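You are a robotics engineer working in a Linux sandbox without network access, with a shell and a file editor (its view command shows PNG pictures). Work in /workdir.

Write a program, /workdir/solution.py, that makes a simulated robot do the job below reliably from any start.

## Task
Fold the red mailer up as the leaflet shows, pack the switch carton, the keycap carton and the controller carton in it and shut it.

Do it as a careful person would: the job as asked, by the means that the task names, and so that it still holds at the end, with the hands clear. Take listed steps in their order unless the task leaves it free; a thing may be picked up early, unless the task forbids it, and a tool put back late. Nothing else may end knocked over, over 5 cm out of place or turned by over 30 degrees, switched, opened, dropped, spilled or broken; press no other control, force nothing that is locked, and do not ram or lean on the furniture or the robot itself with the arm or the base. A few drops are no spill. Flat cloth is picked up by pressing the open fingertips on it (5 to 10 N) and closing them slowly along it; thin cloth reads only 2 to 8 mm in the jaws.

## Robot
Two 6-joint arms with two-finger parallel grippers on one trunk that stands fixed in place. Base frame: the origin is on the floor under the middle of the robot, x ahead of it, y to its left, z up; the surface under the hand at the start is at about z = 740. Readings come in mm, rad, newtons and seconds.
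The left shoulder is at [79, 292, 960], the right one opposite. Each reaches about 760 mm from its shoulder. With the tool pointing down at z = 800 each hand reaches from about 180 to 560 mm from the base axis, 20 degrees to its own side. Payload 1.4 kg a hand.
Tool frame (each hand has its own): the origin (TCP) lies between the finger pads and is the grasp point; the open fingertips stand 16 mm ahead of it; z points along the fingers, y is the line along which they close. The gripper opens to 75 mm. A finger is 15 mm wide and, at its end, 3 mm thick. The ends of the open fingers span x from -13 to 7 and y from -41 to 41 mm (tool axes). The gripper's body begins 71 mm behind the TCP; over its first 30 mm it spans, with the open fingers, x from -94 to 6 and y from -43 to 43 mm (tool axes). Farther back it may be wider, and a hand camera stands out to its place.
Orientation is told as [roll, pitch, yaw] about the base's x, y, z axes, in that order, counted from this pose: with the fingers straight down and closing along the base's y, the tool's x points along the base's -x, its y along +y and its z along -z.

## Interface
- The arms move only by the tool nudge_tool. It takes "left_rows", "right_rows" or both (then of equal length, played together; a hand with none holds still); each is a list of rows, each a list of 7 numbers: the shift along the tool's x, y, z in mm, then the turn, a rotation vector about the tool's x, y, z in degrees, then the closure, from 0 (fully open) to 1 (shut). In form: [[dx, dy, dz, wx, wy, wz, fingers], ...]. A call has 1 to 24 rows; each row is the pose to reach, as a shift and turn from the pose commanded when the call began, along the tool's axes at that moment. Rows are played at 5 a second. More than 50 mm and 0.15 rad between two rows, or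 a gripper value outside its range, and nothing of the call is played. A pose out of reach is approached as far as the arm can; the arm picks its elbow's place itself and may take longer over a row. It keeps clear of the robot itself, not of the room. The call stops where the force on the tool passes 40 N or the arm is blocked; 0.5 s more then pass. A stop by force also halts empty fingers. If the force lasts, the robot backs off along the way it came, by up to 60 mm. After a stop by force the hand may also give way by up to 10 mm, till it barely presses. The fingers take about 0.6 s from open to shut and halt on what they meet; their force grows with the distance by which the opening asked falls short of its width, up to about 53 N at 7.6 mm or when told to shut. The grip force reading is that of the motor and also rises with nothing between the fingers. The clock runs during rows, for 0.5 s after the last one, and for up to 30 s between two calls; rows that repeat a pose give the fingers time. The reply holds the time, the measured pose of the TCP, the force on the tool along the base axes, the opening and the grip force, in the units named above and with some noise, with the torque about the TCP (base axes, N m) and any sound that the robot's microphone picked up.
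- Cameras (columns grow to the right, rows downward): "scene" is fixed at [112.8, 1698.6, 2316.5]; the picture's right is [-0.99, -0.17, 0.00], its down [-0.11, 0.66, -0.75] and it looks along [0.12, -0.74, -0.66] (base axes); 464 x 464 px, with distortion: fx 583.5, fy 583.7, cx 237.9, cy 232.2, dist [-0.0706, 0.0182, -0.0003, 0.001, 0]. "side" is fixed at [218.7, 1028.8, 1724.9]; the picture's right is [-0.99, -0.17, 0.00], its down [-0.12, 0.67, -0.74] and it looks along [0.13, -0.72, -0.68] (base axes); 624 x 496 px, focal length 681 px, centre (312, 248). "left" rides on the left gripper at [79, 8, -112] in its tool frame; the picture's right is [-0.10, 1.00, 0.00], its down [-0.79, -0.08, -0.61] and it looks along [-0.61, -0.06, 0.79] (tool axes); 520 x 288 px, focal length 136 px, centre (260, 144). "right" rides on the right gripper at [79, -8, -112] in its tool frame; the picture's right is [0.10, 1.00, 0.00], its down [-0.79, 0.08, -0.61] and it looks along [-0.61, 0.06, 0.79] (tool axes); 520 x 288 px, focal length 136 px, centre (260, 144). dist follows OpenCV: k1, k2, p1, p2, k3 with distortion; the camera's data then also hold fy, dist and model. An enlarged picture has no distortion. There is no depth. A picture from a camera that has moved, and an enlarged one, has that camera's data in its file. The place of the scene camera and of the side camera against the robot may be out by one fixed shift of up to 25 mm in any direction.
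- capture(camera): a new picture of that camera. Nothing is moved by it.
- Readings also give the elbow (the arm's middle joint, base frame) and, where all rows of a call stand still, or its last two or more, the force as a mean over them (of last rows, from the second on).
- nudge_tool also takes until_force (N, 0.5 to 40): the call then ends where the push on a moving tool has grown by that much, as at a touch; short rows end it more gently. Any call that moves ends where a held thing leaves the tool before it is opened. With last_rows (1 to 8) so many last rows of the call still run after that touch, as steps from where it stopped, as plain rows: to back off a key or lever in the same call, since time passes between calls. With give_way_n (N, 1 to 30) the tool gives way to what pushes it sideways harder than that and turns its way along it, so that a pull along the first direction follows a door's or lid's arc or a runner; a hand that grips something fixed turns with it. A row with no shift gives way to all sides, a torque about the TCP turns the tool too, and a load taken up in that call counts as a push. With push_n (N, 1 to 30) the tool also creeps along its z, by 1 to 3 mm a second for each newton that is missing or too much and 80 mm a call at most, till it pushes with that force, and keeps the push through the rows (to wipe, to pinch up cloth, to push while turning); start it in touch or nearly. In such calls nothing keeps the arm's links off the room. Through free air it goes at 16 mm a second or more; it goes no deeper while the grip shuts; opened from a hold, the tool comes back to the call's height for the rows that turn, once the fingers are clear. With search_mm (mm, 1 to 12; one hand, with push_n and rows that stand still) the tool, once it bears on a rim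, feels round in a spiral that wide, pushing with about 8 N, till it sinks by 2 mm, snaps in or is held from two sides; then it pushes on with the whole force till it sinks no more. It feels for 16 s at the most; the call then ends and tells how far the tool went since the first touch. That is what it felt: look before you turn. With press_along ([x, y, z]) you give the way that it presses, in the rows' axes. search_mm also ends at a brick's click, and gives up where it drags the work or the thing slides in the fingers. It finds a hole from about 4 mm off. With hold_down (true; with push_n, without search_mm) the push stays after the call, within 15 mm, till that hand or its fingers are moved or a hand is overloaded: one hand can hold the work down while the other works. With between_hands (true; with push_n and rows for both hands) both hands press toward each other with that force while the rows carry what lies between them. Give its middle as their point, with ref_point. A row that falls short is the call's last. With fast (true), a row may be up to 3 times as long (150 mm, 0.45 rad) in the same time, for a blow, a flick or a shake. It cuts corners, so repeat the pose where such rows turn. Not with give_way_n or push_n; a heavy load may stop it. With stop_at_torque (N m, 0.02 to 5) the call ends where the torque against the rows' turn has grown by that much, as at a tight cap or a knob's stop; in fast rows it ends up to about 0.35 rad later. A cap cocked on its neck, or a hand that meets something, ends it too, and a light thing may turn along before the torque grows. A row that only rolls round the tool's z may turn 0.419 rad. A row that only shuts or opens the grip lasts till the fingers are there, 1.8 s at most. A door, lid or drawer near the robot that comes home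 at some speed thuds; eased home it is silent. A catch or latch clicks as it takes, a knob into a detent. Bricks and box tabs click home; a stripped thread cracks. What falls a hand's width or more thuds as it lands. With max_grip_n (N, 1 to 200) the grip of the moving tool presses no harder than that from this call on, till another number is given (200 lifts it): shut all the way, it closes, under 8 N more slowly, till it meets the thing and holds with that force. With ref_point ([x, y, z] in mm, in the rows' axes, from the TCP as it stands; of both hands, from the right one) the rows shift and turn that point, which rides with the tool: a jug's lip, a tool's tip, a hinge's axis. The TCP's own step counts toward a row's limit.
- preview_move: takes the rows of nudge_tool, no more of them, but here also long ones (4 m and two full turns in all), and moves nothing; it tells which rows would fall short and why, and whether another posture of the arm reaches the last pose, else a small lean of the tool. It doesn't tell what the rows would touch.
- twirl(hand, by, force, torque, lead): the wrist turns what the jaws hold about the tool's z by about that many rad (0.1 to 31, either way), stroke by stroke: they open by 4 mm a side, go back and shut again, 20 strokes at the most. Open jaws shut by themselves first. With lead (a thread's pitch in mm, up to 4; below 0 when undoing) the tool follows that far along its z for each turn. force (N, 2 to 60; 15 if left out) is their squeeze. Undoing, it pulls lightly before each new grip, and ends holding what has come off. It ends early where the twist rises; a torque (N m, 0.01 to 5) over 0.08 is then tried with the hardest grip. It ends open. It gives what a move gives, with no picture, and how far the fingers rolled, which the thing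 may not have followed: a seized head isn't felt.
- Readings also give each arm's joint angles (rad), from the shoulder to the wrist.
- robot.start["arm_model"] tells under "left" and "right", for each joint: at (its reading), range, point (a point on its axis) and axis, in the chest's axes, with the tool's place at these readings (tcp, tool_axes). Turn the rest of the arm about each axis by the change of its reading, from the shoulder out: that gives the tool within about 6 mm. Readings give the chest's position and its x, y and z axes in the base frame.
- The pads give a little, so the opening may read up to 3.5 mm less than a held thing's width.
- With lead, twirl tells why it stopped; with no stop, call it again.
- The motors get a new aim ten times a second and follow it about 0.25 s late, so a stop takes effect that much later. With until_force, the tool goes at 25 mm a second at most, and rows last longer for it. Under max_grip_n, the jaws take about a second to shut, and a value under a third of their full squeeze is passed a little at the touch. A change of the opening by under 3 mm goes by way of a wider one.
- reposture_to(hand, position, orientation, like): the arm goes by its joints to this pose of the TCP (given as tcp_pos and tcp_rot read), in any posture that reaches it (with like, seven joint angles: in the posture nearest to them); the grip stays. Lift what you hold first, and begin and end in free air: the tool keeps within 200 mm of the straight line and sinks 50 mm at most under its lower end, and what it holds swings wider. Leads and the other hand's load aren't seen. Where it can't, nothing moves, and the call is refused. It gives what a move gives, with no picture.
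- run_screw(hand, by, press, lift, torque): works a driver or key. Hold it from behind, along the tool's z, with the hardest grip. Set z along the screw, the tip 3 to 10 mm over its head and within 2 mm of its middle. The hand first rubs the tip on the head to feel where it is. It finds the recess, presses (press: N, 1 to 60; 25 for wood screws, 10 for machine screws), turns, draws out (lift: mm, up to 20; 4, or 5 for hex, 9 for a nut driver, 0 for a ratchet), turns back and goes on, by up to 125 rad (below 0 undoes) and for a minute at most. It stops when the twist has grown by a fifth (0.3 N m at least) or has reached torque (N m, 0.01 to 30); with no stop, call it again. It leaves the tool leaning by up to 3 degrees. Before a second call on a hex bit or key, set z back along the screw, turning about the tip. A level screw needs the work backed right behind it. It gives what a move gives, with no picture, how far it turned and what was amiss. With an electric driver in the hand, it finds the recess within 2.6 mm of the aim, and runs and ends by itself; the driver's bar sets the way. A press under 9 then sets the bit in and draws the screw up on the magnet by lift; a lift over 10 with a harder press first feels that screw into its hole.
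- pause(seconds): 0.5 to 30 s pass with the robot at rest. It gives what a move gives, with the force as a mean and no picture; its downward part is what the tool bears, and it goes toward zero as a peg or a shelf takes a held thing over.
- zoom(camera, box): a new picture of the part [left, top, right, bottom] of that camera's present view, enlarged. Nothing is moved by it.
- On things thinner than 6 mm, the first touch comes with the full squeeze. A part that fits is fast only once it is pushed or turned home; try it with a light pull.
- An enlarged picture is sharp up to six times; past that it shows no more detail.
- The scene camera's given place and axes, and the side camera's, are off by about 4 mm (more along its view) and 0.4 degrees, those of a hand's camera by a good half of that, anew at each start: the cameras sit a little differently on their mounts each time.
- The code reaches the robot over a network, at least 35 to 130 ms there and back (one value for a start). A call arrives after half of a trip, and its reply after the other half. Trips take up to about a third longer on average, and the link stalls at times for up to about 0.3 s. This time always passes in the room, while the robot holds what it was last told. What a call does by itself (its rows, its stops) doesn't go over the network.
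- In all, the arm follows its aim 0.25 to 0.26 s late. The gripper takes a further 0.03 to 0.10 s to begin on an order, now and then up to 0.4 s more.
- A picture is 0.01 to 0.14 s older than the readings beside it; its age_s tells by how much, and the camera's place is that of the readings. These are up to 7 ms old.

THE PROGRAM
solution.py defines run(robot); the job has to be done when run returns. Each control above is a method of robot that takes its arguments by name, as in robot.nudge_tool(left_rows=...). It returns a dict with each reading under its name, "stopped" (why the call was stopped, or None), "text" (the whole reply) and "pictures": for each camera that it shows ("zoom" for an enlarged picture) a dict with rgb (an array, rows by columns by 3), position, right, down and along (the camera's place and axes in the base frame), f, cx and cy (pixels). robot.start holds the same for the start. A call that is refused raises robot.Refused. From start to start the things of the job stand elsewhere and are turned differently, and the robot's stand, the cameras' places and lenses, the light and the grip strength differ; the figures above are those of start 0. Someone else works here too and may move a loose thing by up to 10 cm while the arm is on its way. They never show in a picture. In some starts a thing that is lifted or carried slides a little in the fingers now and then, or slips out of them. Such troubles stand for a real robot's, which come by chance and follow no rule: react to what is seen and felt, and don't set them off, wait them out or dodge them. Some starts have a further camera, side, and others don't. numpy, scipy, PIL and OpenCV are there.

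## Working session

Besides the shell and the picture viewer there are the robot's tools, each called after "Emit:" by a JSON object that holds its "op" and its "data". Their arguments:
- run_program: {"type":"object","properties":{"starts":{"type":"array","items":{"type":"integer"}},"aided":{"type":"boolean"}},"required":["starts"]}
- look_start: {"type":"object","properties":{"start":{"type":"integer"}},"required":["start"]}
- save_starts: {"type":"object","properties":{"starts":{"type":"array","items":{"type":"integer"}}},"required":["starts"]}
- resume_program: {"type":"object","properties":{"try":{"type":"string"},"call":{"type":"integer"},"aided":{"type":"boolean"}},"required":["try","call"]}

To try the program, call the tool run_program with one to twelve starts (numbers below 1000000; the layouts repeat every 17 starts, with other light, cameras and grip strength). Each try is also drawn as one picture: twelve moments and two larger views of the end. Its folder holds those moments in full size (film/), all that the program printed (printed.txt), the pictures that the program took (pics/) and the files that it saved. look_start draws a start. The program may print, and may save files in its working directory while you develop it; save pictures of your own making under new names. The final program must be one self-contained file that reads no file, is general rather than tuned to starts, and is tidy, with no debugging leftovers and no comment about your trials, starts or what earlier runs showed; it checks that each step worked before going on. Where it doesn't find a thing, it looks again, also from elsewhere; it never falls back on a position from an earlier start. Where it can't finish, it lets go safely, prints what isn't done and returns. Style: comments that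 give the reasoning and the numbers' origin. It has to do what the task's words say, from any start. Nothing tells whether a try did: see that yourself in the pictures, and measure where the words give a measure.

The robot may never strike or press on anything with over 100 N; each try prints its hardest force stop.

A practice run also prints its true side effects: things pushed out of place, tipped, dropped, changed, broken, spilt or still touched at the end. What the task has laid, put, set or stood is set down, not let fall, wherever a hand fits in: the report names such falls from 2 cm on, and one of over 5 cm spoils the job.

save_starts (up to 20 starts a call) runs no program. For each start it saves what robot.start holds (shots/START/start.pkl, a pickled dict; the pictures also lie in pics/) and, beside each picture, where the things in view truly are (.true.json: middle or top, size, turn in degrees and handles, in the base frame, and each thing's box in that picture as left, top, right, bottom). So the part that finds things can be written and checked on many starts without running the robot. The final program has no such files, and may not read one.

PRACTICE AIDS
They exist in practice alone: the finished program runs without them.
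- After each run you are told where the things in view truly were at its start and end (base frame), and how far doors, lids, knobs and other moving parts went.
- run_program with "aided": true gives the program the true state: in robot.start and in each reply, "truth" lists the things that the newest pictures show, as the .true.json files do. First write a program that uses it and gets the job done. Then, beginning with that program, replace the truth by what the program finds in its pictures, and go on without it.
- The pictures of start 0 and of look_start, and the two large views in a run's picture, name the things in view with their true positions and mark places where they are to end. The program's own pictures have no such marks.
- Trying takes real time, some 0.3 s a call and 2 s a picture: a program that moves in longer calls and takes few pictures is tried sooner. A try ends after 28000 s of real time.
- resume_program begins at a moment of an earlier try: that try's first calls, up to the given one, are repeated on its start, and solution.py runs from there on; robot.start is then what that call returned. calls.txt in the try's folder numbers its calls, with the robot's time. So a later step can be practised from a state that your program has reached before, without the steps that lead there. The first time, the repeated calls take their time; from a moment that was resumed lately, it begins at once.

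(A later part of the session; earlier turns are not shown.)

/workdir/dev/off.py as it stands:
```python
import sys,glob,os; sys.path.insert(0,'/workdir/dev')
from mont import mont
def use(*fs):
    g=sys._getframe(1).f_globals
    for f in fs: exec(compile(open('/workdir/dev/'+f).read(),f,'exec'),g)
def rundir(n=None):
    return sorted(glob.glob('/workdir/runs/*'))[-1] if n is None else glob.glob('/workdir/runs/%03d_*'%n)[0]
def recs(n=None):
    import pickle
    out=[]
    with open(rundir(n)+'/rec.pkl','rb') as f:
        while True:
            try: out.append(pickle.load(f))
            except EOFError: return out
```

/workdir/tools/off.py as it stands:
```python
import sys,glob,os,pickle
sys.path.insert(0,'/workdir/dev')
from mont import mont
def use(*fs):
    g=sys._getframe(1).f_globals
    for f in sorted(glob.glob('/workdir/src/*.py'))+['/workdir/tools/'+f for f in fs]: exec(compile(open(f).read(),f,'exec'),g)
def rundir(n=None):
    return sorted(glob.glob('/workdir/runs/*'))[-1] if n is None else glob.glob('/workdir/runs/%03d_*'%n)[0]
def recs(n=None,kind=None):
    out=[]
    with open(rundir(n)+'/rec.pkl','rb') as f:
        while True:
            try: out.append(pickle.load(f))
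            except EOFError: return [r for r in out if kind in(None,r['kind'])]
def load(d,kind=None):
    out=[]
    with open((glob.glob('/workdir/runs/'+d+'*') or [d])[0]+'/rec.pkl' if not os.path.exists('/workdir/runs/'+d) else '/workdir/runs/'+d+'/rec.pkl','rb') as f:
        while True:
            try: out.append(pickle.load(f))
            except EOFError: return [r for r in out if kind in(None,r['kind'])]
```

Emit:
{"op": "run_program", "data": {"starts": [2,4,13,16,11,12], "aided": true}}

```text
start 2: the program ran to its end; ended at 163 s after 131 calls; force stops 0; side effects: none; picture: runs/083_start2/film.png
truly, at the start (base frame, mm): red mailer middle [439.0, 47.0, 741.0], turned -107.0 degrees; switch carton middle [582.0, 276.0, 749.0], turned 173.0 degrees; red mailer inside top [443.0, 46.0, 743.0], turned -107.0 degrees; keycap carton middle [680.0, -217.0, 748.0], turned -28.0 degrees; controller carton middle [452.0, -271.0, 748.0], turned 31.0 degrees; red mailer front wall middle [362.0, 71.0, 741.0], turned to 0.0 degrees (shut 90.0, open 0.0); red mailer right inner wall middle [383.0, -131.0, 741.0], turned to -0.0 degrees (shut 90.0, open 0.0); red mailer right front ear middle [330.0, -37.0, 741.0], turned to -0.0 degrees (shut 90.0, open 0.0); red mailer right wall top middle [393.0, -101.0, 741.0], turned to -0.0 degrees (shut 90.0, open 0.0); red mailer right outer wall middle [402.0, -70.0, 741.0], turned to -0.0 degrees (shut 90.0, open 0.0); red mailer left front ear middle [397.0, 178.0, 741.0], turned to -0.0 degrees (shut 90.0, open 0.0); red mailer left outer wall middle [475.0, 164.0, 741.0], turned to -0.0 degrees (shut 90.0, open 0.0); red mailer right back ear middle [481.0, -84.0, 741.0], turned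 to 0.0 degrees (shut 90.0, open 0.0); red mailer left wall top middle [485.0, 195.0, 741.0], turned to -0.0 degrees (shut 90.0, open 0.0); red mailer back wall middle [516.0, 23.0, 741.0], turned to -0.0 degrees (shut 90.0, open 0.0); red mailer left inner wall middle [494.0, 225.0, 741.0], turned to -0.0 degrees (shut 90.0, open 0.0)
truly, at the end (base frame, mm): red mailer middle [439.0, 47.0, 741.0], turned -107.0 degrees; switch carton middle [483.0, 363.0, 749.0], turned 178.0 degrees; red mailer inside top [443.0, 46.0, 743.0], turned -107.0 degrees; keycap carton middle [680.0, -217.0, 748.0], turned -28.0 degrees; controller carton middle [452.0, -271.0, 748.0], turned 31.0 degrees; red mailer right inner wall middle [383.0, -131.0, 741.0], turned to -0.0 degrees (shut 90.0, open 0.0); red mailer right wall top middle [393.0, -101.0, 741.0], turned to -0.0 degrees (shut 90.0, open 0.0); red mailer left inner wall middle [494.0, 225.0, 741.0], turned to -0.0 degrees (shut 90.0, open 0.0); red mailer left front ear middle [397.0, 178.0, 741.0], turned to -0.0 degrees (shut 90.0, open 0.0); red mailer left wall top middle [485.0, 195.0, 741.0], turned to -0.0 degrees (shut 90.0, open 0.0); red mailer right outer wall middle [402.0, -70.0, 741.0], turned to -0.0 degrees (shut 90.0, open 0.0); red mailer left outer wall middle [475.0, 164.0, 741.0], turned to -0.0 degrees (shut 90.0, open 0.0); red mailer right back ear middle [481.0, -84.0, 741.0], turned to 0.0 degrees (shut 90.0, open 0.0); red mailer right front ear middle [330.0, -37.0, 741.0], turned to -0.0 degrees (shut 90.0, open 0.0); red mailer right lid wing middle [561.0, -99.0, 741.0], turned to 0.0 degrees (shut 90.0, open 0.0); red mailer left back ear middle [548.0, 131.0, 741.0], turned to 0.0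 degrees (shut 90.0, open 0.0)
truly, parts that move: red mailer front wall turns from 90 (shut) to 0 (open) degrees: 0 at the start, 0 to 0 on the way, 0 at the end; red mailer right inner wall turns from 90 (shut) to 0 (open) degrees: -0 at the start, -0 to -0 on the way, -0 at the end; red mailer right front ear turns from 90 (shut) to 0 (open) degrees: -0 at the start, -0 to -0 on the way, -0 at the end; red mailer right wall top turns from 90 (shut) to 0 (open) degrees: -0 at the start, -0 to -0 on the way, -0 at the end; red mailer right outer wall turns from 90 (shut) to 0 (open) degrees: -0 at the start, -0 to -0 on the way, -0 at the end; red mailer left front ear turns from 90 (shut) to 0 (open) degrees: -0 at the start, -0 to -0 on the way, -0 at the end; red mailer left outer wall turns from 90 (shut) to 0 (open) degrees: -0 at the start, -0 to -0 on the way, -0 at the end; red mailer right back ear turns from 90 (shut) to 0 (open) degrees: 0 at the start, 0 to 0 on the way, 0 at the end
While trying to put the keycap carton aside: a pose is out of reach
While trying to put the keycap carton aside: a pose is out of reach
While trying to put the keycap carton aside: a pose is out of reach
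While trying to put the keycap carton aside: a pose is out of reach
Stopped: could not put the keycap carton aside. Not done: put the keycap carton aside; put the controller carton aside; lift the back wall; lift the front wall; raise the front wall; raise the back wall; fold the right ears in; fold the left ears in; roll the right side wall; roll the left side wall; pack the switch carton; pack the keycap carton; pack the controller carton; fold the tuck; fold the wings; lead the wings in; shut the lid

start 4: the program ran to its end; ended at 686 s after 360 calls; force stops 0; side effects: none; picture: runs/083_start4/film.png
truly, at the start (base frame, mm): red mailer middle [339.0, -17.0, 741.0], turned -67.0 degrees; switch carton middle [428.0, 232.0, 749.0], turned -150.0 degrees; red mailer inside top [343.0, -16.0, 743.0], turned -67.0 degrees; keycap carton middle [439.0, -286.0, 748.0], turned 158.0 degrees; controller carton middle [204.0, -381.0, 748.0], turned 86.0 degrees; red mailer left outer wall middle [291.0, 95.0, 741.0], turned to -0.0 degrees (shut 90.0, open 0.0); red mailer left front ear middle [222.0, 55.0, 741.0], turned to -0.0 degrees (shut 90.0, open 0.0); red mailer left wall top middle [278.0, 125.0, 741.0], turned to -0.0 degrees (shut 90.0, open 0.0); red mailer right front ear middle [311.0, -152.0, 741.0], turned to -0.0 degrees (shut 90.0, open 0.0); red mailer right inner wall middle [413.0, -189.0, 741.0], turned to -0.0 degrees (shut 90.0, open 0.0); red mailer right wall top middle [400.0, -160.0, 741.0], turned to -0.0 degrees (shut 90.0, open 0.0); red mailer front wall middle [266.0, -49.0, 741.0], turned to 0.0 degrees (shut 90.0, open 0.0); red mailer left inner wall middle [266.0, 154.0, 741.0], turned to -0.0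 degrees (shut 90.0, open 0.0); red mailer right outer wall middle [388.0, -130.0, 741.0], turned to -0.0 degrees (shut 90.0, open 0.0); red mailer left back ear middle [368.0, 117.0, 741.0], turned to 0.0 degrees (shut 90.0, open 0.0); red mailer back wall middle [414.0, 15.0, 741.0], turned to -0.0 degrees (shut 90.0, open 0.0)
truly, at the end (base frame, mm): red mailer middle [272.0, -8.0, 741.0], turned -71.0 degrees; switch carton middle [261.0, 46.0, 752.0], turned -162.0 degrees; red mailer inside top [276.0, -7.0, 743.0], turned -71.0 degrees; keycap carton middle [293.0, -60.0, 751.0], turned -160.0 degrees; controller carton middle [279.0, -6.0, 751.0], turned 18.0 degrees; red mailer left lid wing middle [277.0, 93.0, 850.0], turned to 54.9 degrees (shut 90.0, open 0.0); red mailer right lid wing middle [336.0, -85.0, 850.0], turned to 56.8 degrees (shut 90.0, open 0.0); red mailer right wall top middle [301.0, -94.0, 800.0], turned to 79.0 degrees (shut 90.0, open 0.0); red mailer left wall top middle [243.0, 77.0, 800.0], turned to 79.4 degrees (shut 90.0, open 0.0); red mailer right front ear middle [270.0, -104.0, 771.0], turned to 89.4 degrees (shut 90.0, open 0.0); red mailer left back ear middle [272.0, 87.0, 770.0], turned to 89.4 degrees (shut 90.0, open 0.0); red mailer right outer wall middle [302.0, -97.0, 771.0], turned to 89.6 degrees (shut 90.0, open 0.0); red mailer right inner wall middle [299.0, -90.0, 773.0], turned to 100.2 degrees (shut 90.0, open 0.0); red mailer left outer wall middle [242.0, 80.0, 771.0], turned to 89.6 degrees (shut 90.0, open 0.0); red mailer left inner wall middle [244.0, 74.0, 773.0], turned to 99.8 degrees (shut 90.0, open 0.0); red mailer right back ear middle [329.0, -84.0, 770.0], turned to 89.4 degrees (shut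 90.0, open 0.0)
truly, parts that move: red mailer left outer wall turns from 90 (shut) to 0 (open) degrees: -0 at the start, -0.1 to 90.4 on the way, 89.6 at the end; red mailer left front ear turns from 90 (shut) to 0 (open) degrees: -0 at the start, -11.6 to 149 on the way, 89.4 at the end; red mailer left wall top turns from 90 (shut) to 0 (open) degrees: -0 at the start, -0.2 to 93.9 on the way, 79.4 at the end; red mailer right front ear turns from 90 (shut) to 0 (open) degrees: -0 at the start, -11.6 to 153.1 on the way, 89.4 at the end; red mailer right inner wall turns from 90 (shut) to 0 (open) degrees: -0 at the start, -0 to 110 on the way, 100.2 at the end; red mailer right wall top turns from 90 (shut) to 0 (open) degrees: -0 at the start, -0.2 to 92.4 on the way, 79 at the end; red mailer front wall turns from 90 (shut) to 0 (open) degrees: 0 at the start, 0 to 140.4 on the way, 84.4 at the end; red mailer left inner wall turns from 90 (shut) to 0 (open) degrees: -0 at the start, -0.1 to 110.3 on the way, 99.8 at the end
While trying to lead the wings in: a hand fell short of its pose
While trying to lead the wings in: a pose is out of reach
While trying to lead the wings in: a pose is out of reach
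Stopped: could not lead the wings in. Not done: lead the wings in; shut the lid

start 13: the program ran to its end; ended at 666 s after 337 calls; force stops 0; side effects: none; picture: runs/083_start13/film.png
truly, at the start (base frame, mm): red mailer middle [303.0, 30.0, 741.0], turned -76.0 degrees; switch carton middle [605.0, 250.0, 749.0], turned 71.0 degrees; red mailer inside top [307.0, 31.0, 743.0], turned -76.0 degrees; keycap carton middle [465.0, -274.0, 748.0], turned 127.0 degrees; controller carton middle [263.0, -231.0, 748.0], turned -102.0 degrees; red mailer right inner wall middle [349.0, -150.0, 741.0], turned to -0.0 degrees (shut 90.0, open 0.0); red mailer right wall top middle [341.0, -120.0, 741.0], turned to -0.0 degrees (shut 90.0, open 0.0); red mailer right outer wall middle [333.0, -89.0, 741.0], turned to -0.0 degrees (shut 90.0, open 0.0); red mailer right front ear middle [254.0, -98.0, 741.0], turned to -0.0 degrees (shut 90.0, open 0.0); red mailer right back ear middle [407.0, -59.0, 741.0], turned to 0.0 degrees (shut 90.0, open 0.0); red mailer left outer wall middle [273.0, 149.0, 741.0], turned to -0.0 degrees (shut 90.0, open 0.0); red mailer left back ear middle [352.0, 159.0, 741.0], turned to 0.0 degrees (shut 90.0, open 0.0); red mailer left wall top middle [265.0, 180.0, 741.0], turned to -0.0 degrees (shut 90.0, open 0.0); red mailer left inner wall middle [257.0, 211.0, 741.0], turned to -0.0 degrees (shut 90.0, open 0.0); red mailer back wall middle [381.0, 50.0, 741.0], turned to -0.0 degrees (shut 90.0, open 0.0); red mailer left front ear middle [199.0, 120.0, 741.0], turned to -0.0 degrees (shut 90.0, open 0.0)
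truly, at the end (base frame, mm): red mailer middle [272.0, -4.0, 741.0], turned -106.0 degrees; switch carton middle [288.0, 48.0, 752.0], turned -16.0 degrees; red mailer inside top [276.0, -5.0, 743.0], turned -106.0 degrees; keycap carton middle [259.0, -56.0, 751.0], turned 166.0 degrees; controller carton middle [278.0, -4.0, 751.0], turned 165.0 degrees; red mailer right lid wing middle [280.0, -104.0, 849.0], turned to 56.0 degrees (shut 90.0, open 0.0); red mailer left lid wing middle [331.0, 77.0, 849.0], turned to 56.0 degrees (shut 90.0, open 0.0); red mailer left wall top middle [297.0, 83.0, 800.0], turned to 80.6 degrees (shut 90.0, open 0.0); red mailer right wall top middle [248.0, -91.0, 800.0], turned to 80.5 degrees (shut 90.0, open 0.0); red mailer left front ear middle [266.0, 91.0, 771.0], turned to 89.4 degrees (shut 90.0, open 0.0); red mailer right back ear middle [276.0, -99.0, 769.0], turned to 89.4 degrees (shut 90.0, open 0.0); red mailer left outer wall middle [298.0, 86.0, 771.0], turned to 89.6 degrees (shut 90.0, open 0.0); red mailer left inner wall middle [296.0, 79.0, 772.0], turned to 98.6 degrees (shut 90.0, open 0.0); red mailer right outer wall middle [247.0, -94.0, 771.0], turned to 89.6 degrees (shut 90.0, open 0.0); red mailer right inner wall middle [249.0, -87.0, 772.0], turned to 98.7 degrees (shut 90.0, open 0.0); red mailer left back ear middle [325.0, 75.0, 769.0], turned to 89.4 degrees (shut 90.0, open 0.0)
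truly, parts that move: red mailer right inner wall turns from 90 (shut) to 0 (open) degrees: -0 at the start, -0 to 103.7 on the way, 98.7 at the end; red mailer right wall top turns from 90 (shut) to 0 (open) degrees: -0 at the start, -0.2 to 89.5 on the way, 80.5 at the end; red mailer right outer wall turns from 90 (shut) to 0 (open) degrees: -0 at the start, -0 to 90.4 on the way, 89.6 at the end; red mailer right front ear turns from 90 (shut) to 0 (open) degrees: -0 at the start, -9.8 to 150.7 on the way, 89.4 at the end; red mailer right back ear turns from 90 (shut) to 0 (open) degrees: 0 at the start, -6.7 to 140.3 on the way, 89.4 at the end; red mailer left outer wall turns from 90 (shut) to 0 (open) degrees: -0 at the start, -0.1 to 90.4 on the way, 89.6 at the end; red mailer left back ear turns from 90 (shut) to 0 (open) degrees: 0 at the start, -6.7 to 140.2 on the way, 89.4 at the end; red mailer left wall top turns from 90 (shut) to 0 (open) degrees: -0 at the start, -0.2 to 91.3 on the way, 80.6 at the end
While trying to lead the wings in: a pose is out of reach
While trying to lead the wings in: a pose is out of reach
Stopped: could not lead the wings in. Not done: lead the wings in; shut the lid

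start 16: the program ran to its end; ended at 645 s after 341 calls; force stops 0; side effects: none; picture: runs/083_start16/film.png
truly, at the start (base frame, mm): red mailer middle [352.0, 54.0, 741.0], turned -105.0 degrees; switch carton middle [611.0, 299.0, 749.0], turned -78.0 degrees; red mailer inside top [356.0, 53.0, 743.0], turned -105.0 degrees; keycap carton middle [521.0, -307.0, 748.0], turned 53.0 degrees; controller carton middle [425.0, -283.0, 748.0], turned 36.0 degrees; red mailer right inner wall middle [303.0, -126.0, 741.0], turned to -0.0 degrees (shut 90.0, open 0.0); red mailer right wall top middle [311.0, -96.0, 741.0], turned to -0.0 degrees (shut 90.0, open 0.0); red mailer right back ear middle [399.0, -75.0, 741.0], turned to 0.0 degrees (shut 90.0, open 0.0); red mailer right outer wall middle [320.0, -65.0, 741.0], turned to -0.0 degrees (shut 90.0, open 0.0); red mailer right lid wing middle [479.0, -88.0, 741.0], turned to 0.0 degrees (shut 90.0, open 0.0); red mailer left front ear middle [305.0, 183.0, 741.0], turned to -0.0 degrees (shut 90.0, open 0.0); red mailer front wall middle [274.0, 75.0, 741.0], turned to 0.0 degrees (shut 90.0, open 0.0); red mailer left outer wall middle [384.0, 172.0, 741.0], turned to -0.0 degrees (shut 90.0, open 0.0); red mailer right front ear middle [246.0, -34.0, 741.0], turned to -0.0 degrees (shut 90.0, open 0.0); red mailer left wall top middle [392.0, 203.0, 741.0], turned to -0.0 degrees (shut 90.0, open 0.0); red mailer left inner wall middle [400.0, 234.0, 741.0], turned to -0.0 degrees (shut 90.0, open 0.0)
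truly, at the end (base frame, mm): red mailer middle [281.0, -2.0, 741.0], turned -72.0 degrees; switch carton middle [273.0, 51.0, 752.0], turned 15.0 degrees; red mailer inside top [285.0, -1.0, 743.0], turned -72.0 degrees; keycap carton middle [301.0, -53.0, 751.0], turned 18.0 degrees; controller carton middle [284.0, -3.0, 751.0], turned 17.0 degrees; red mailer left lid wing middle [285.0, 98.0, 850.0], turned to 55.0 degrees (shut 90.0, open 0.0); red mailer right lid wing middle [342.0, -81.0, 850.0], turned to 56.8 degrees (shut 90.0, open 0.0); red mailer right wall top middle [308.0, -88.0, 800.0], turned to 81.2 degrees (shut 90.0, open 0.0); red mailer left wall top middle [253.0, 84.0, 800.0], turned to 80.5 degrees (shut 90.0, open 0.0); red mailer right front ear middle [278.0, -98.0, 771.0], turned to 89.4 degrees (shut 90.0, open 0.0); red mailer left back ear middle [281.0, 93.0, 770.0], turned to 89.4 degrees (shut 90.0, open 0.0); red mailer right outer wall middle [309.0, -91.0, 771.0], turned to 89.6 degrees (shut 90.0, open 0.0); red mailer right inner wall middle [307.0, -85.0, 772.0], turned to 98.0 degrees (shut 90.0, open 0.0); red mailer left outer wall middle [252.0, 87.0, 771.0], turned to 89.6 degrees (shut 90.0, open 0.0); red mailer left inner wall middle [254.0, 80.0, 772.0], turned to 98.7 degrees (shut 90.0, open 0.0); red mailer left front ear middle [223.0, 74.0, 771.0], turned to 89.4 degrees (shut 90.0, open 0.0)
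truly, parts that move: red mailer right inner wall turns from 90 (shut) to 0 (open) degrees: -0 at the start, -0 to 110.3 on the way, 98 at the end; red mailer right wall top turns from 90 (shut) to 0 (open) degrees: -0 at the start, -0.2 to 93.8 on the way, 81.2 at the end; red mailer right back ear turns from 90 (shut) to 0 (open) degrees: 0 at the start, -6.6 to 143.2 on the way, 89.4 at the end; red mailer right outer wall turns from 90 (shut) to 0 (open) degrees: -0 at the start, -0.1 to 90.4 on the way, 89.6 at the end; red mailer right lid wing turns from 90 (shut) to 0 (open) degrees: 0 at the start, -1.3 to 99.9 on the way, 56.8 at the end; red mailer left front ear turns from 90 (shut) to 0 (open) degrees: -0 at the start, -13.3 to 148.5 on the way, 89.4 at the end; red mailer front wall turns from 90 (shut) to 0 (open) degrees: 0 at the start, 0 to 141.2 on the way, 84.7 at the end; red mailer left outer wall turns from 90 (shut) to 0 (open) degrees: -0 at the start, -0.1 to 90.4 on the way, 89.6 at the end
While trying to lead the wings in: a hand fell short of its pose
While trying to lead the wings in: a pose is out of reach
While trying to lead the wings in: a pose is out of reach
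Stopped: could not lead the wings in. Not done: lead the wings in; shut the lid

start 11: the program ran to its end; ended at 671 s after 351 calls; force stops 0; side effects: none; picture: runs/083_start11/film.png
truly, at the start (base frame, mm): red mailer middle [285.0, 44.0, 741.0], turned -85.0 degrees; switch carton middle [415.0, 351.0, 749.0], turned -142.0 degrees; red mailer inside top [289.0, 45.0, 743.0], turned -85.0 degrees; keycap carton middle [401.0, -231.0, 748.0], turned -123.0 degrees; controller carton middle [402.0, -333.0, 748.0], turned -132.0 degrees; red mailer right inner wall middle [301.0, -141.0, 741.0], turned to -0.0 degrees (shut 90.0, open 0.0); red mailer right wall top middle [298.0, -110.0, 741.0], turned to -0.0 degrees (shut 90.0, open 0.0); red mailer right outer wall middle [295.0, -78.0, 741.0], turned to -0.0 degrees (shut 90.0, open 0.0); red mailer right back ear middle [373.0, -61.0, 741.0], turned to 0.0 degrees (shut 90.0, open 0.0); red mailer right front ear middle [216.0, -74.0, 741.0], turned to -0.0 degrees (shut 90.0, open 0.0); red mailer left outer wall middle [275.0, 167.0, 741.0], turned to -0.0 degrees (shut 90.0, open 0.0); red mailer left back ear middle [355.0, 163.0, 741.0], turned to 0.0 degrees (shut 90.0, open 0.0); red mailer left wall top middle [272.0, 199.0, 741.0], turned to -0.0 degrees (shut 90.0, open 0.0); red mailer right lid wing middle [453.0, -45.0, 741.0], turned to 0.0 degrees (shut 90.0, open 0.0); red mailer left inner wall middle [270.0, 230.0, 741.0], turned to -0.0 degrees (shut 90.0, open 0.0); red mailer back wall middle [366.0, 51.0, 741.0], turned to -0.0 degrees (shut 90.0, open 0.0)
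truly, at the end (base frame, mm): red mailer middle [362.0, 3.0, 741.0], turned -79.0 degrees; switch carton middle [352.0, 55.0, 752.0], turned -170.0 degrees; red mailer inside top [366.0, 3.0, 743.0], turned -79.0 degrees; keycap carton middle [374.0, -48.0, 751.0], turned -169.0 degrees; controller carton middle [361.0, 4.0, 751.0], turned -169.0 degrees; red mailer left lid wing middle [380.0, 102.0, 850.0], turned to 55.0 degrees (shut 90.0, open 0.0); red mailer right lid wing middle [415.0, -82.0, 850.0], turned to 56.8 degrees (shut 90.0, open 0.0); red mailer left wall top middle [345.0, 91.0, 800.0], turned to 80.9 degrees (shut 90.0, open 0.0); red mailer right wall top middle [379.0, -86.0, 800.0], turned to 80.4 degrees (shut 90.0, open 0.0); red mailer left back ear middle [374.0, 97.0, 770.0], turned to 89.4 degrees (shut 90.0, open 0.0); red mailer right outer wall middle [380.0, -89.0, 771.0], turned to 89.6 degrees (shut 90.0, open 0.0); red mailer left outer wall middle [345.0, 95.0, 771.0], turned to 89.6 degrees (shut 90.0, open 0.0); red mailer left inner wall middle [346.0, 88.0, 772.0], turned to 98.3 degrees (shut 90.0, open 0.0); red mailer right inner wall middle [378.0, -82.0, 772.0], turned to 98.8 degrees (shut 90.0, open 0.0); red mailer right back ear middle [408.0, -80.0, 770.0], turned to 89.4 degrees (shut 90.0, open 0.0); red mailer right front ear middle [348.0, -92.0, 771.0], turned to 89.4 degrees (shut 90.0, open 0.0)
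truly, parts that move: red mailer right inner wall turns from 90 (shut) to 0 (open) degrees: -0 at the start, -0 to 111.2 on the way, 98.8 at the end; red mailer right wall top turns from 90 (shut) to 0 (open) degrees: -0 at the start, -0.2 to 94 on the way, 80.4 at the end; red mailer right outer wall turns from 90 (shut) to 0 (open) degrees: -0 at the start, -0.2 to 90.4 on the way, 89.6 at the end; red mailer right back ear turns from 90 (shut) to 0 (open) degrees: 0 at the start, -7.2 to 142.9 on the way, 89.4 at the end; red mailer right front ear turns from 90 (shut) to 0 (open) degrees: -0 at the start, -13 to 150.2 on the way, 89.4 at the end; red mailer left outer wall turns from 90 (shut) to 0 (open) degrees: -0 at the start, -0.1 to 90.4 on the way, 89.6 at the end; red mailer left back ear turns from 90 (shut) to 0 (open) degrees: 0 at the start, -7.2 to 141.1 on the way, 89.4 at the end; red mailer left wall top turns from 90 (shut) to 0 (open) degrees: -0 at the start, -0.2 to 96 on the way, 80.9 at the end
While trying to put the controller carton aside: stopped in row 3 (right hand): the held thing left the tool; the commanded pose is now the measured one
While putting the controller carton back: the controller carton slipped out
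While trying to lift the front wall: stopped in row 11 (right hand): the held thing left the tool; the commanded pose is now the measured one
Stopped: the mailer does not look as expected. Not done: lead the wings in; shut the lid

start 12: the program ran to its end; ended at 708 s after 350 calls; force stops 0; side effects: none; picture: runs/083_start12/film.png
truly, at the start (base frame, mm): red mailer middle [363.0, 6.0, 741.0], turned -132.0 degrees; switch carton middle [469.0, 347.0, 749.0], turned -4.0 degrees; red mailer inside top [366.0, 3.0, 743.0], turned -132.0 degrees; keycap carton middle [483.0, -300.0, 748.0], turned -73.0 degrees; controller carton middle [387.0, -328.0, 748.0], turned -169.0 degrees; red mailer front wall middle [304.0, 60.0, 741.0], turned to 0.0 degrees (shut 90.0, open 0.0); red mailer left front ear middle [381.0, 142.0, 741.0], turned to -0.0 degrees (shut 90.0, open 0.0); red mailer left outer wall middle [446.0, 96.0, 741.0], turned to -0.0 degrees (shut 90.0, open 0.0); red mailer left wall top middle [468.0, 120.0, 741.0], turned to -0.0 degrees (shut 90.0, open 0.0); red mailer right front ear middle [229.0, -24.0, 741.0], turned to -0.0 degrees (shut 90.0, open 0.0); red mailer right lid wing middle [412.0, -178.0, 741.0], turned to 0.0 degrees (shut 90.0, open 0.0); red mailer right back ear middle [346.0, -131.0, 741.0], turned to 0.0 degrees (shut 90.0, open 0.0); red mailer back wall middle [423.0, -49.0, 741.0], turned to -0.0 degrees (shut 90.0, open 0.0); red mailer left inner wall middle [489.0, 143.0, 741.0], turned to -0.0 degrees (shut 90.0, open 0.0); red mailer right outer wall middle [281.0, -85.0, 741.0], turned to -0.0 degrees (shut 90.0, open 0.0); red mailer left back ear middle [497.0, 35.0, 741.0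], turned to 0.0 degrees (shut 90.0, open 0.0)
truly, at the end (base frame, mm): red mailer middle [241.0, -1.0, 741.0], turned -74.0 degrees; switch carton middle [231.0, 51.0, 752.0], turned 15.0 degrees; red mailer inside top [245.0, 0.0, 743.0], turned -74.0 degrees; keycap carton middle [259.0, -54.0, 751.0], turned 19.0 degrees; controller carton middle [240.0, -3.0, 751.0], turned -164.0 degrees; red mailer left lid wing middle [249.0, 99.0, 850.0], turned to 55.6 degrees (shut 90.0, open 0.0); red mailer right lid wing middle [300.0, -81.0, 850.0], turned to 56.3 degrees (shut 90.0, open 0.0); red mailer right wall top middle [266.0, -88.0, 800.0], turned to 82.3 degrees (shut 90.0, open 0.0); red mailer left wall top middle [216.0, 86.0, 800.0], turned to 82.0 degrees (shut 90.0, open 0.0); red mailer right outer wall middle [267.0, -91.0, 771.0], turned to 89.5 degrees (shut 90.0, open 0.0); red mailer left back ear middle [245.0, 94.0, 769.0], turned to 89.4 degrees (shut 90.0, open 0.0); red mailer right front ear middle [235.0, -96.0, 771.0], turned to 89.4 degrees (shut 90.0, open 0.0); red mailer right inner wall middle [265.0, -84.0, 772.0], turned to 96.9 degrees (shut 90.0, open 0.0); red mailer right back ear middle [294.0, -79.0, 769.0], turned to 89.4 degrees (shut 90.0, open 0.0); red mailer left outer wall middle [215.0, 89.0, 771.0], turned to 89.5 degrees (shut 90.0, open 0.0); red mailer left inner wall middle [217.0, 82.0, 772.0], turned to 97.2 degrees (shut 90.0, open 0.0)
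truly, parts that move: red mailer front wall turns from 90 (shut) to 0 (open) degrees: 0 at the start, 0 to 141.8 on the way, 85.2 at the end; red mailer left front ear turns from 90 (shut) to 0 (open) degrees: -0 at the start, -14.5 to 149.8 on the way, 89.4 at the end; red mailer left outer wall turns from 90 (shut) to 0 (open) degrees: -0 at the start, -0.1 to 90.4 on the way, 89.5 at the end; red mailer left wall top turns from 90 (shut) to 0 (open) degrees: -0 at the start, -0.2 to 96.9 on the way, 82 at the end; red mailer right front ear turns from 90 (shut) to 0 (open) degrees: -0 at the start, -14.5 to 150.8 on the way, 89.4 at the end; red mailer right lid wing turns from 90 (shut) to 0 (open) degrees: 0 at the start, -0.1 to 98.9 on the way, 56.3 at the end; red mailer right back ear turns from 90 (shut) to 0 (open) degrees: 0 at the start, -6.4 to 142.1 on the way, 89.4 at the end; red mailer back wall turns from 90 (shut) to 0 (open) degrees: -0 at the start, -0 to 89.1 on the way, 89 at the end
While trying to lead the wings in: a pose is out of reach
While trying to lead the wings in: a pose is out of reach
Stopped: could not lead the wings in. Not done: lead the wings in; shut the lid
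```

```bash
cd /workdir; cat tools/lg.sh; W=200 tools/lg.sh 083_start13 15 | head -60; cat tools/mv.py | head -40
```

```text
#!/bin/bash
# lg.sh run [from-step]
D=/workdir/runs/$1; [ -d $D ] || D="$D*"; for d in $D; do echo "#### $(basename $d)"; awk -v s="${2:-0}" 's==0||f{print} $0~"= st "s" "{f=1}' $d/log.txt | grep -v "^park\|^shift_mailer  c\|real time\|^withdraw\|^put_back\|!! call [0-9]* stopped" | sed 's/ the commanded pose is now the measured one//; s/None \[//; s/Trouble(//; s/ (the readings are from.*//; s/the force on the tool passed its limit at//; s/ err [-0-9. ]*|//; s/ [lr][ti]=[0-9/?-]*//g; s/ t[0-9]* / /' | awk '/^   = st/{printf " [st%s]",$3; next} /^look/{sub(/^look +/,""); printf " > %s",$0; next} /heard/{printf " <%s %s>",$3,$5; next} {printf "\n%s",$0}' | tr -d "']" | cut -c1-${W:-200}; echo; done
#### 083_start13

fold_wings  c284  > c287 [0.015 @444 1 -91 tuck=48/49? lw=55/54 rw=56/54 [st16
lead_wings_in  c290  > c297 [0.092, 0.055 @356 -7 -99 tuck=47/48? lw=52/56 rw=54/56
lead_wings_in  c300  > c307 [0.12, 0.087 @273 -6 -110 lid=10/2? tuck=39/48? lw=71/56 rw=36/56
XX lead_wings_in  call 307 a pose is out of reach) > c318 [0.002 @271 -6 -106 tuck=47/48? lw=52/56 rw=54/56
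XX lead_wings_in  call 318 a pose is out of reach) > c329 [0.002 @270 -5 -106 tuck=48/48? lw=56/56 rw=58/56

from off import *
use('hooks.py')
d,a,b=sys.argv[1],int(sys.argv[2]),int(sys.argv[3]); keep=sys.argv[4].split(',') if len(sys.argv)>4 else None
for r in load(d,'move'):
    if a<=r['call']<=b:
        tr=r['r'].get('truth',[]); T={short(LONG.get(e['name'].replace('red mailer ',''),e['name'].replace('red mailer ',''))):round(e['now']) for e in tr if 'now' in e and abs(e['now'])>1}
        m=[e for e in tr if e['name']=='red mailer']
        print(r['call'],'%.0f'%r['r']['t'],*[tuple(apply(inv(r['box'])@r['true'][h],TIP).round().astype(int).tolist()) for h in HANDS],'w%.0f/%.0f'%(r['r']['left_gripper_width'],r['r']['right_gripper_width']),'F%.0f/%.0f'%(r['r']['left_force'][2],r['r']['right_force'][2]),
          ' '.join('%s=%d'%kv for kv in sorted(T.items()) if keep is None or kv[0] in keep),'|',*(('%.0f %.0f %.0f y%.0f t%s'%(*m[0]['centre'],m[0]['yaw'],m[0].get('tilt')),) if m else ()))
```

View /workdir/runs/083_start13/film.png

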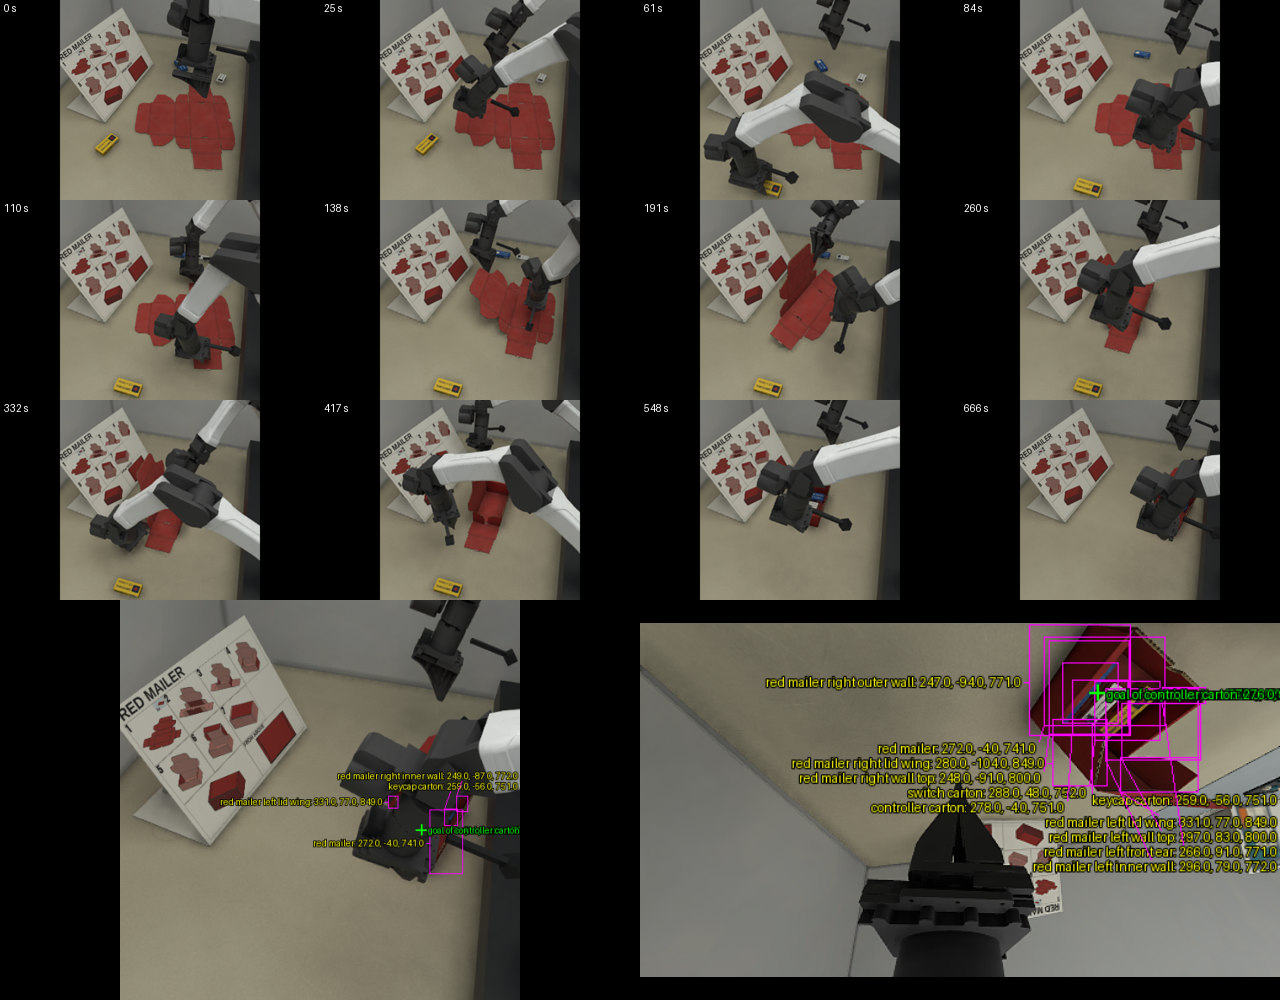

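```bash
cd /workdir; for s in 13:289:294 4:0:0 ; do :; done; python3 tools/mv.py 083_start13 284 304 back,lid,tuck,lw,rw; grep -n "lead_wings_in" runs/083_start{4,16,11,12}/log.txt | head -20
```

```text
284 579 (-128, -9, 149) (128, -10, 147) w22/22 F-0/-0 lw=54 rw=54 | 444 3 741 y-91 t0
285 582 (-239, -35, 149) (241, -28, 149) w0/0 F-1/-0 lw=54 rw=54 | 444 3 741 y-91 t0
288 587 (-79, 24, 123) (78, 26, 123) w0/0 F-0/-1 lw=56 rw=56 tuck=49 | 408 2 741 y-92 t0
289 590 (-71, -22, 83) (71, -23, 84) w0/0 F1/1 back=89 lid=2 lw=56 rw=56 | 358 -5 741 y-99 t0
290 591 (-157, -14, 108) (156, -15, 107) w0/0 F-1/-0 lw=56 rw=56 | 357 -5 741 y-99 t0
291 594 (-238, -40, 150) (242, -29, 149) w0/0 F0/-0 lw=56 rw=56 | 357 -5 741 y-99 t0
294 597 (-217, -70, 210) (220, -60, 212) w0/0 F-0/-1 lid=2 lw=56 rw=56 tuck=48 | 357 -5 741 y-99 t0
297 599 (-239, -39, 147) (242, -29, 149) w0/0 F1/-0 lw=56 rw=56 | 357 -5 741 y-99 t0
298 612 (-77, 21, 122) (79, 23, 124) w0/0 F0/2 lw=56 rw=56 tuck=48 | 318 -4 741 y-100 t0
299 614 (-72, -23, 83) (73, -18, 85) w0/0 F3/0 back=89 lid=2 lw=56 rw=56 | 273 -4 741 y-106 t0
300 616 (-157, -14, 108) (157, -15, 107) w0/0 F-0/-1 lw=56 rw=56 | 272 -4 741 y-106 t0
301 619 (-233, -59, 150) (240, 17, 150) w0/0 F-1/-1 lw=56 rw=56 | 272 -4 741 y-106 t0
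304 623 (-209, -84, 211) (225, -14, 211) w0/0 F-2/-1 lid=2 lw=56 rw=56 tuck=48 | 272 -4 741 y-106 t0
runs/083_start4/log.txt:71:lead_wings_in  c301 t596 
runs/083_start4/log.txt:74:XX lead_wings_in  call 311 Trouble('a hand fell short of its pose')
runs/083_start4/log.txt:77:XX lead_wings_in  call 326 Trouble('a pose is out of reach')
runs/083_start4/log.txt:80:XX lead_wings_in  call 337 Trouble('a pose is out of reach')
runs/083_start16/log.txt:68:lead_wings_in  c286 t566 
runs/083_start16/log.txt:71:XX lead_wings_in  call 296 Trouble('a hand fell short of its pose')
runs/083_start16/log.txt:75:XX lead_wings_in  call 311 Trouble('a pose is out of reach')
runs/083_start16/log.txt:78:XX lead_wings_in  call 322 Trouble('a pose is out of reach')
runs/083_start11/log.txt:79:lead_wings_in  c336 t648 
runs/083_start12/log.txt:71:lead_wings_in  c294 t602 
runs/083_start12/log.txt:73:lead_wings_in  c304 t625 
runs/083_start12/log.txt:75:XX lead_wings_in  call 312 Trouble('a pose is out of reach')
runs/083_start12/log.txt:78:XX lead_wings_in  call 327 Trouble('a pose is out of reach')
```

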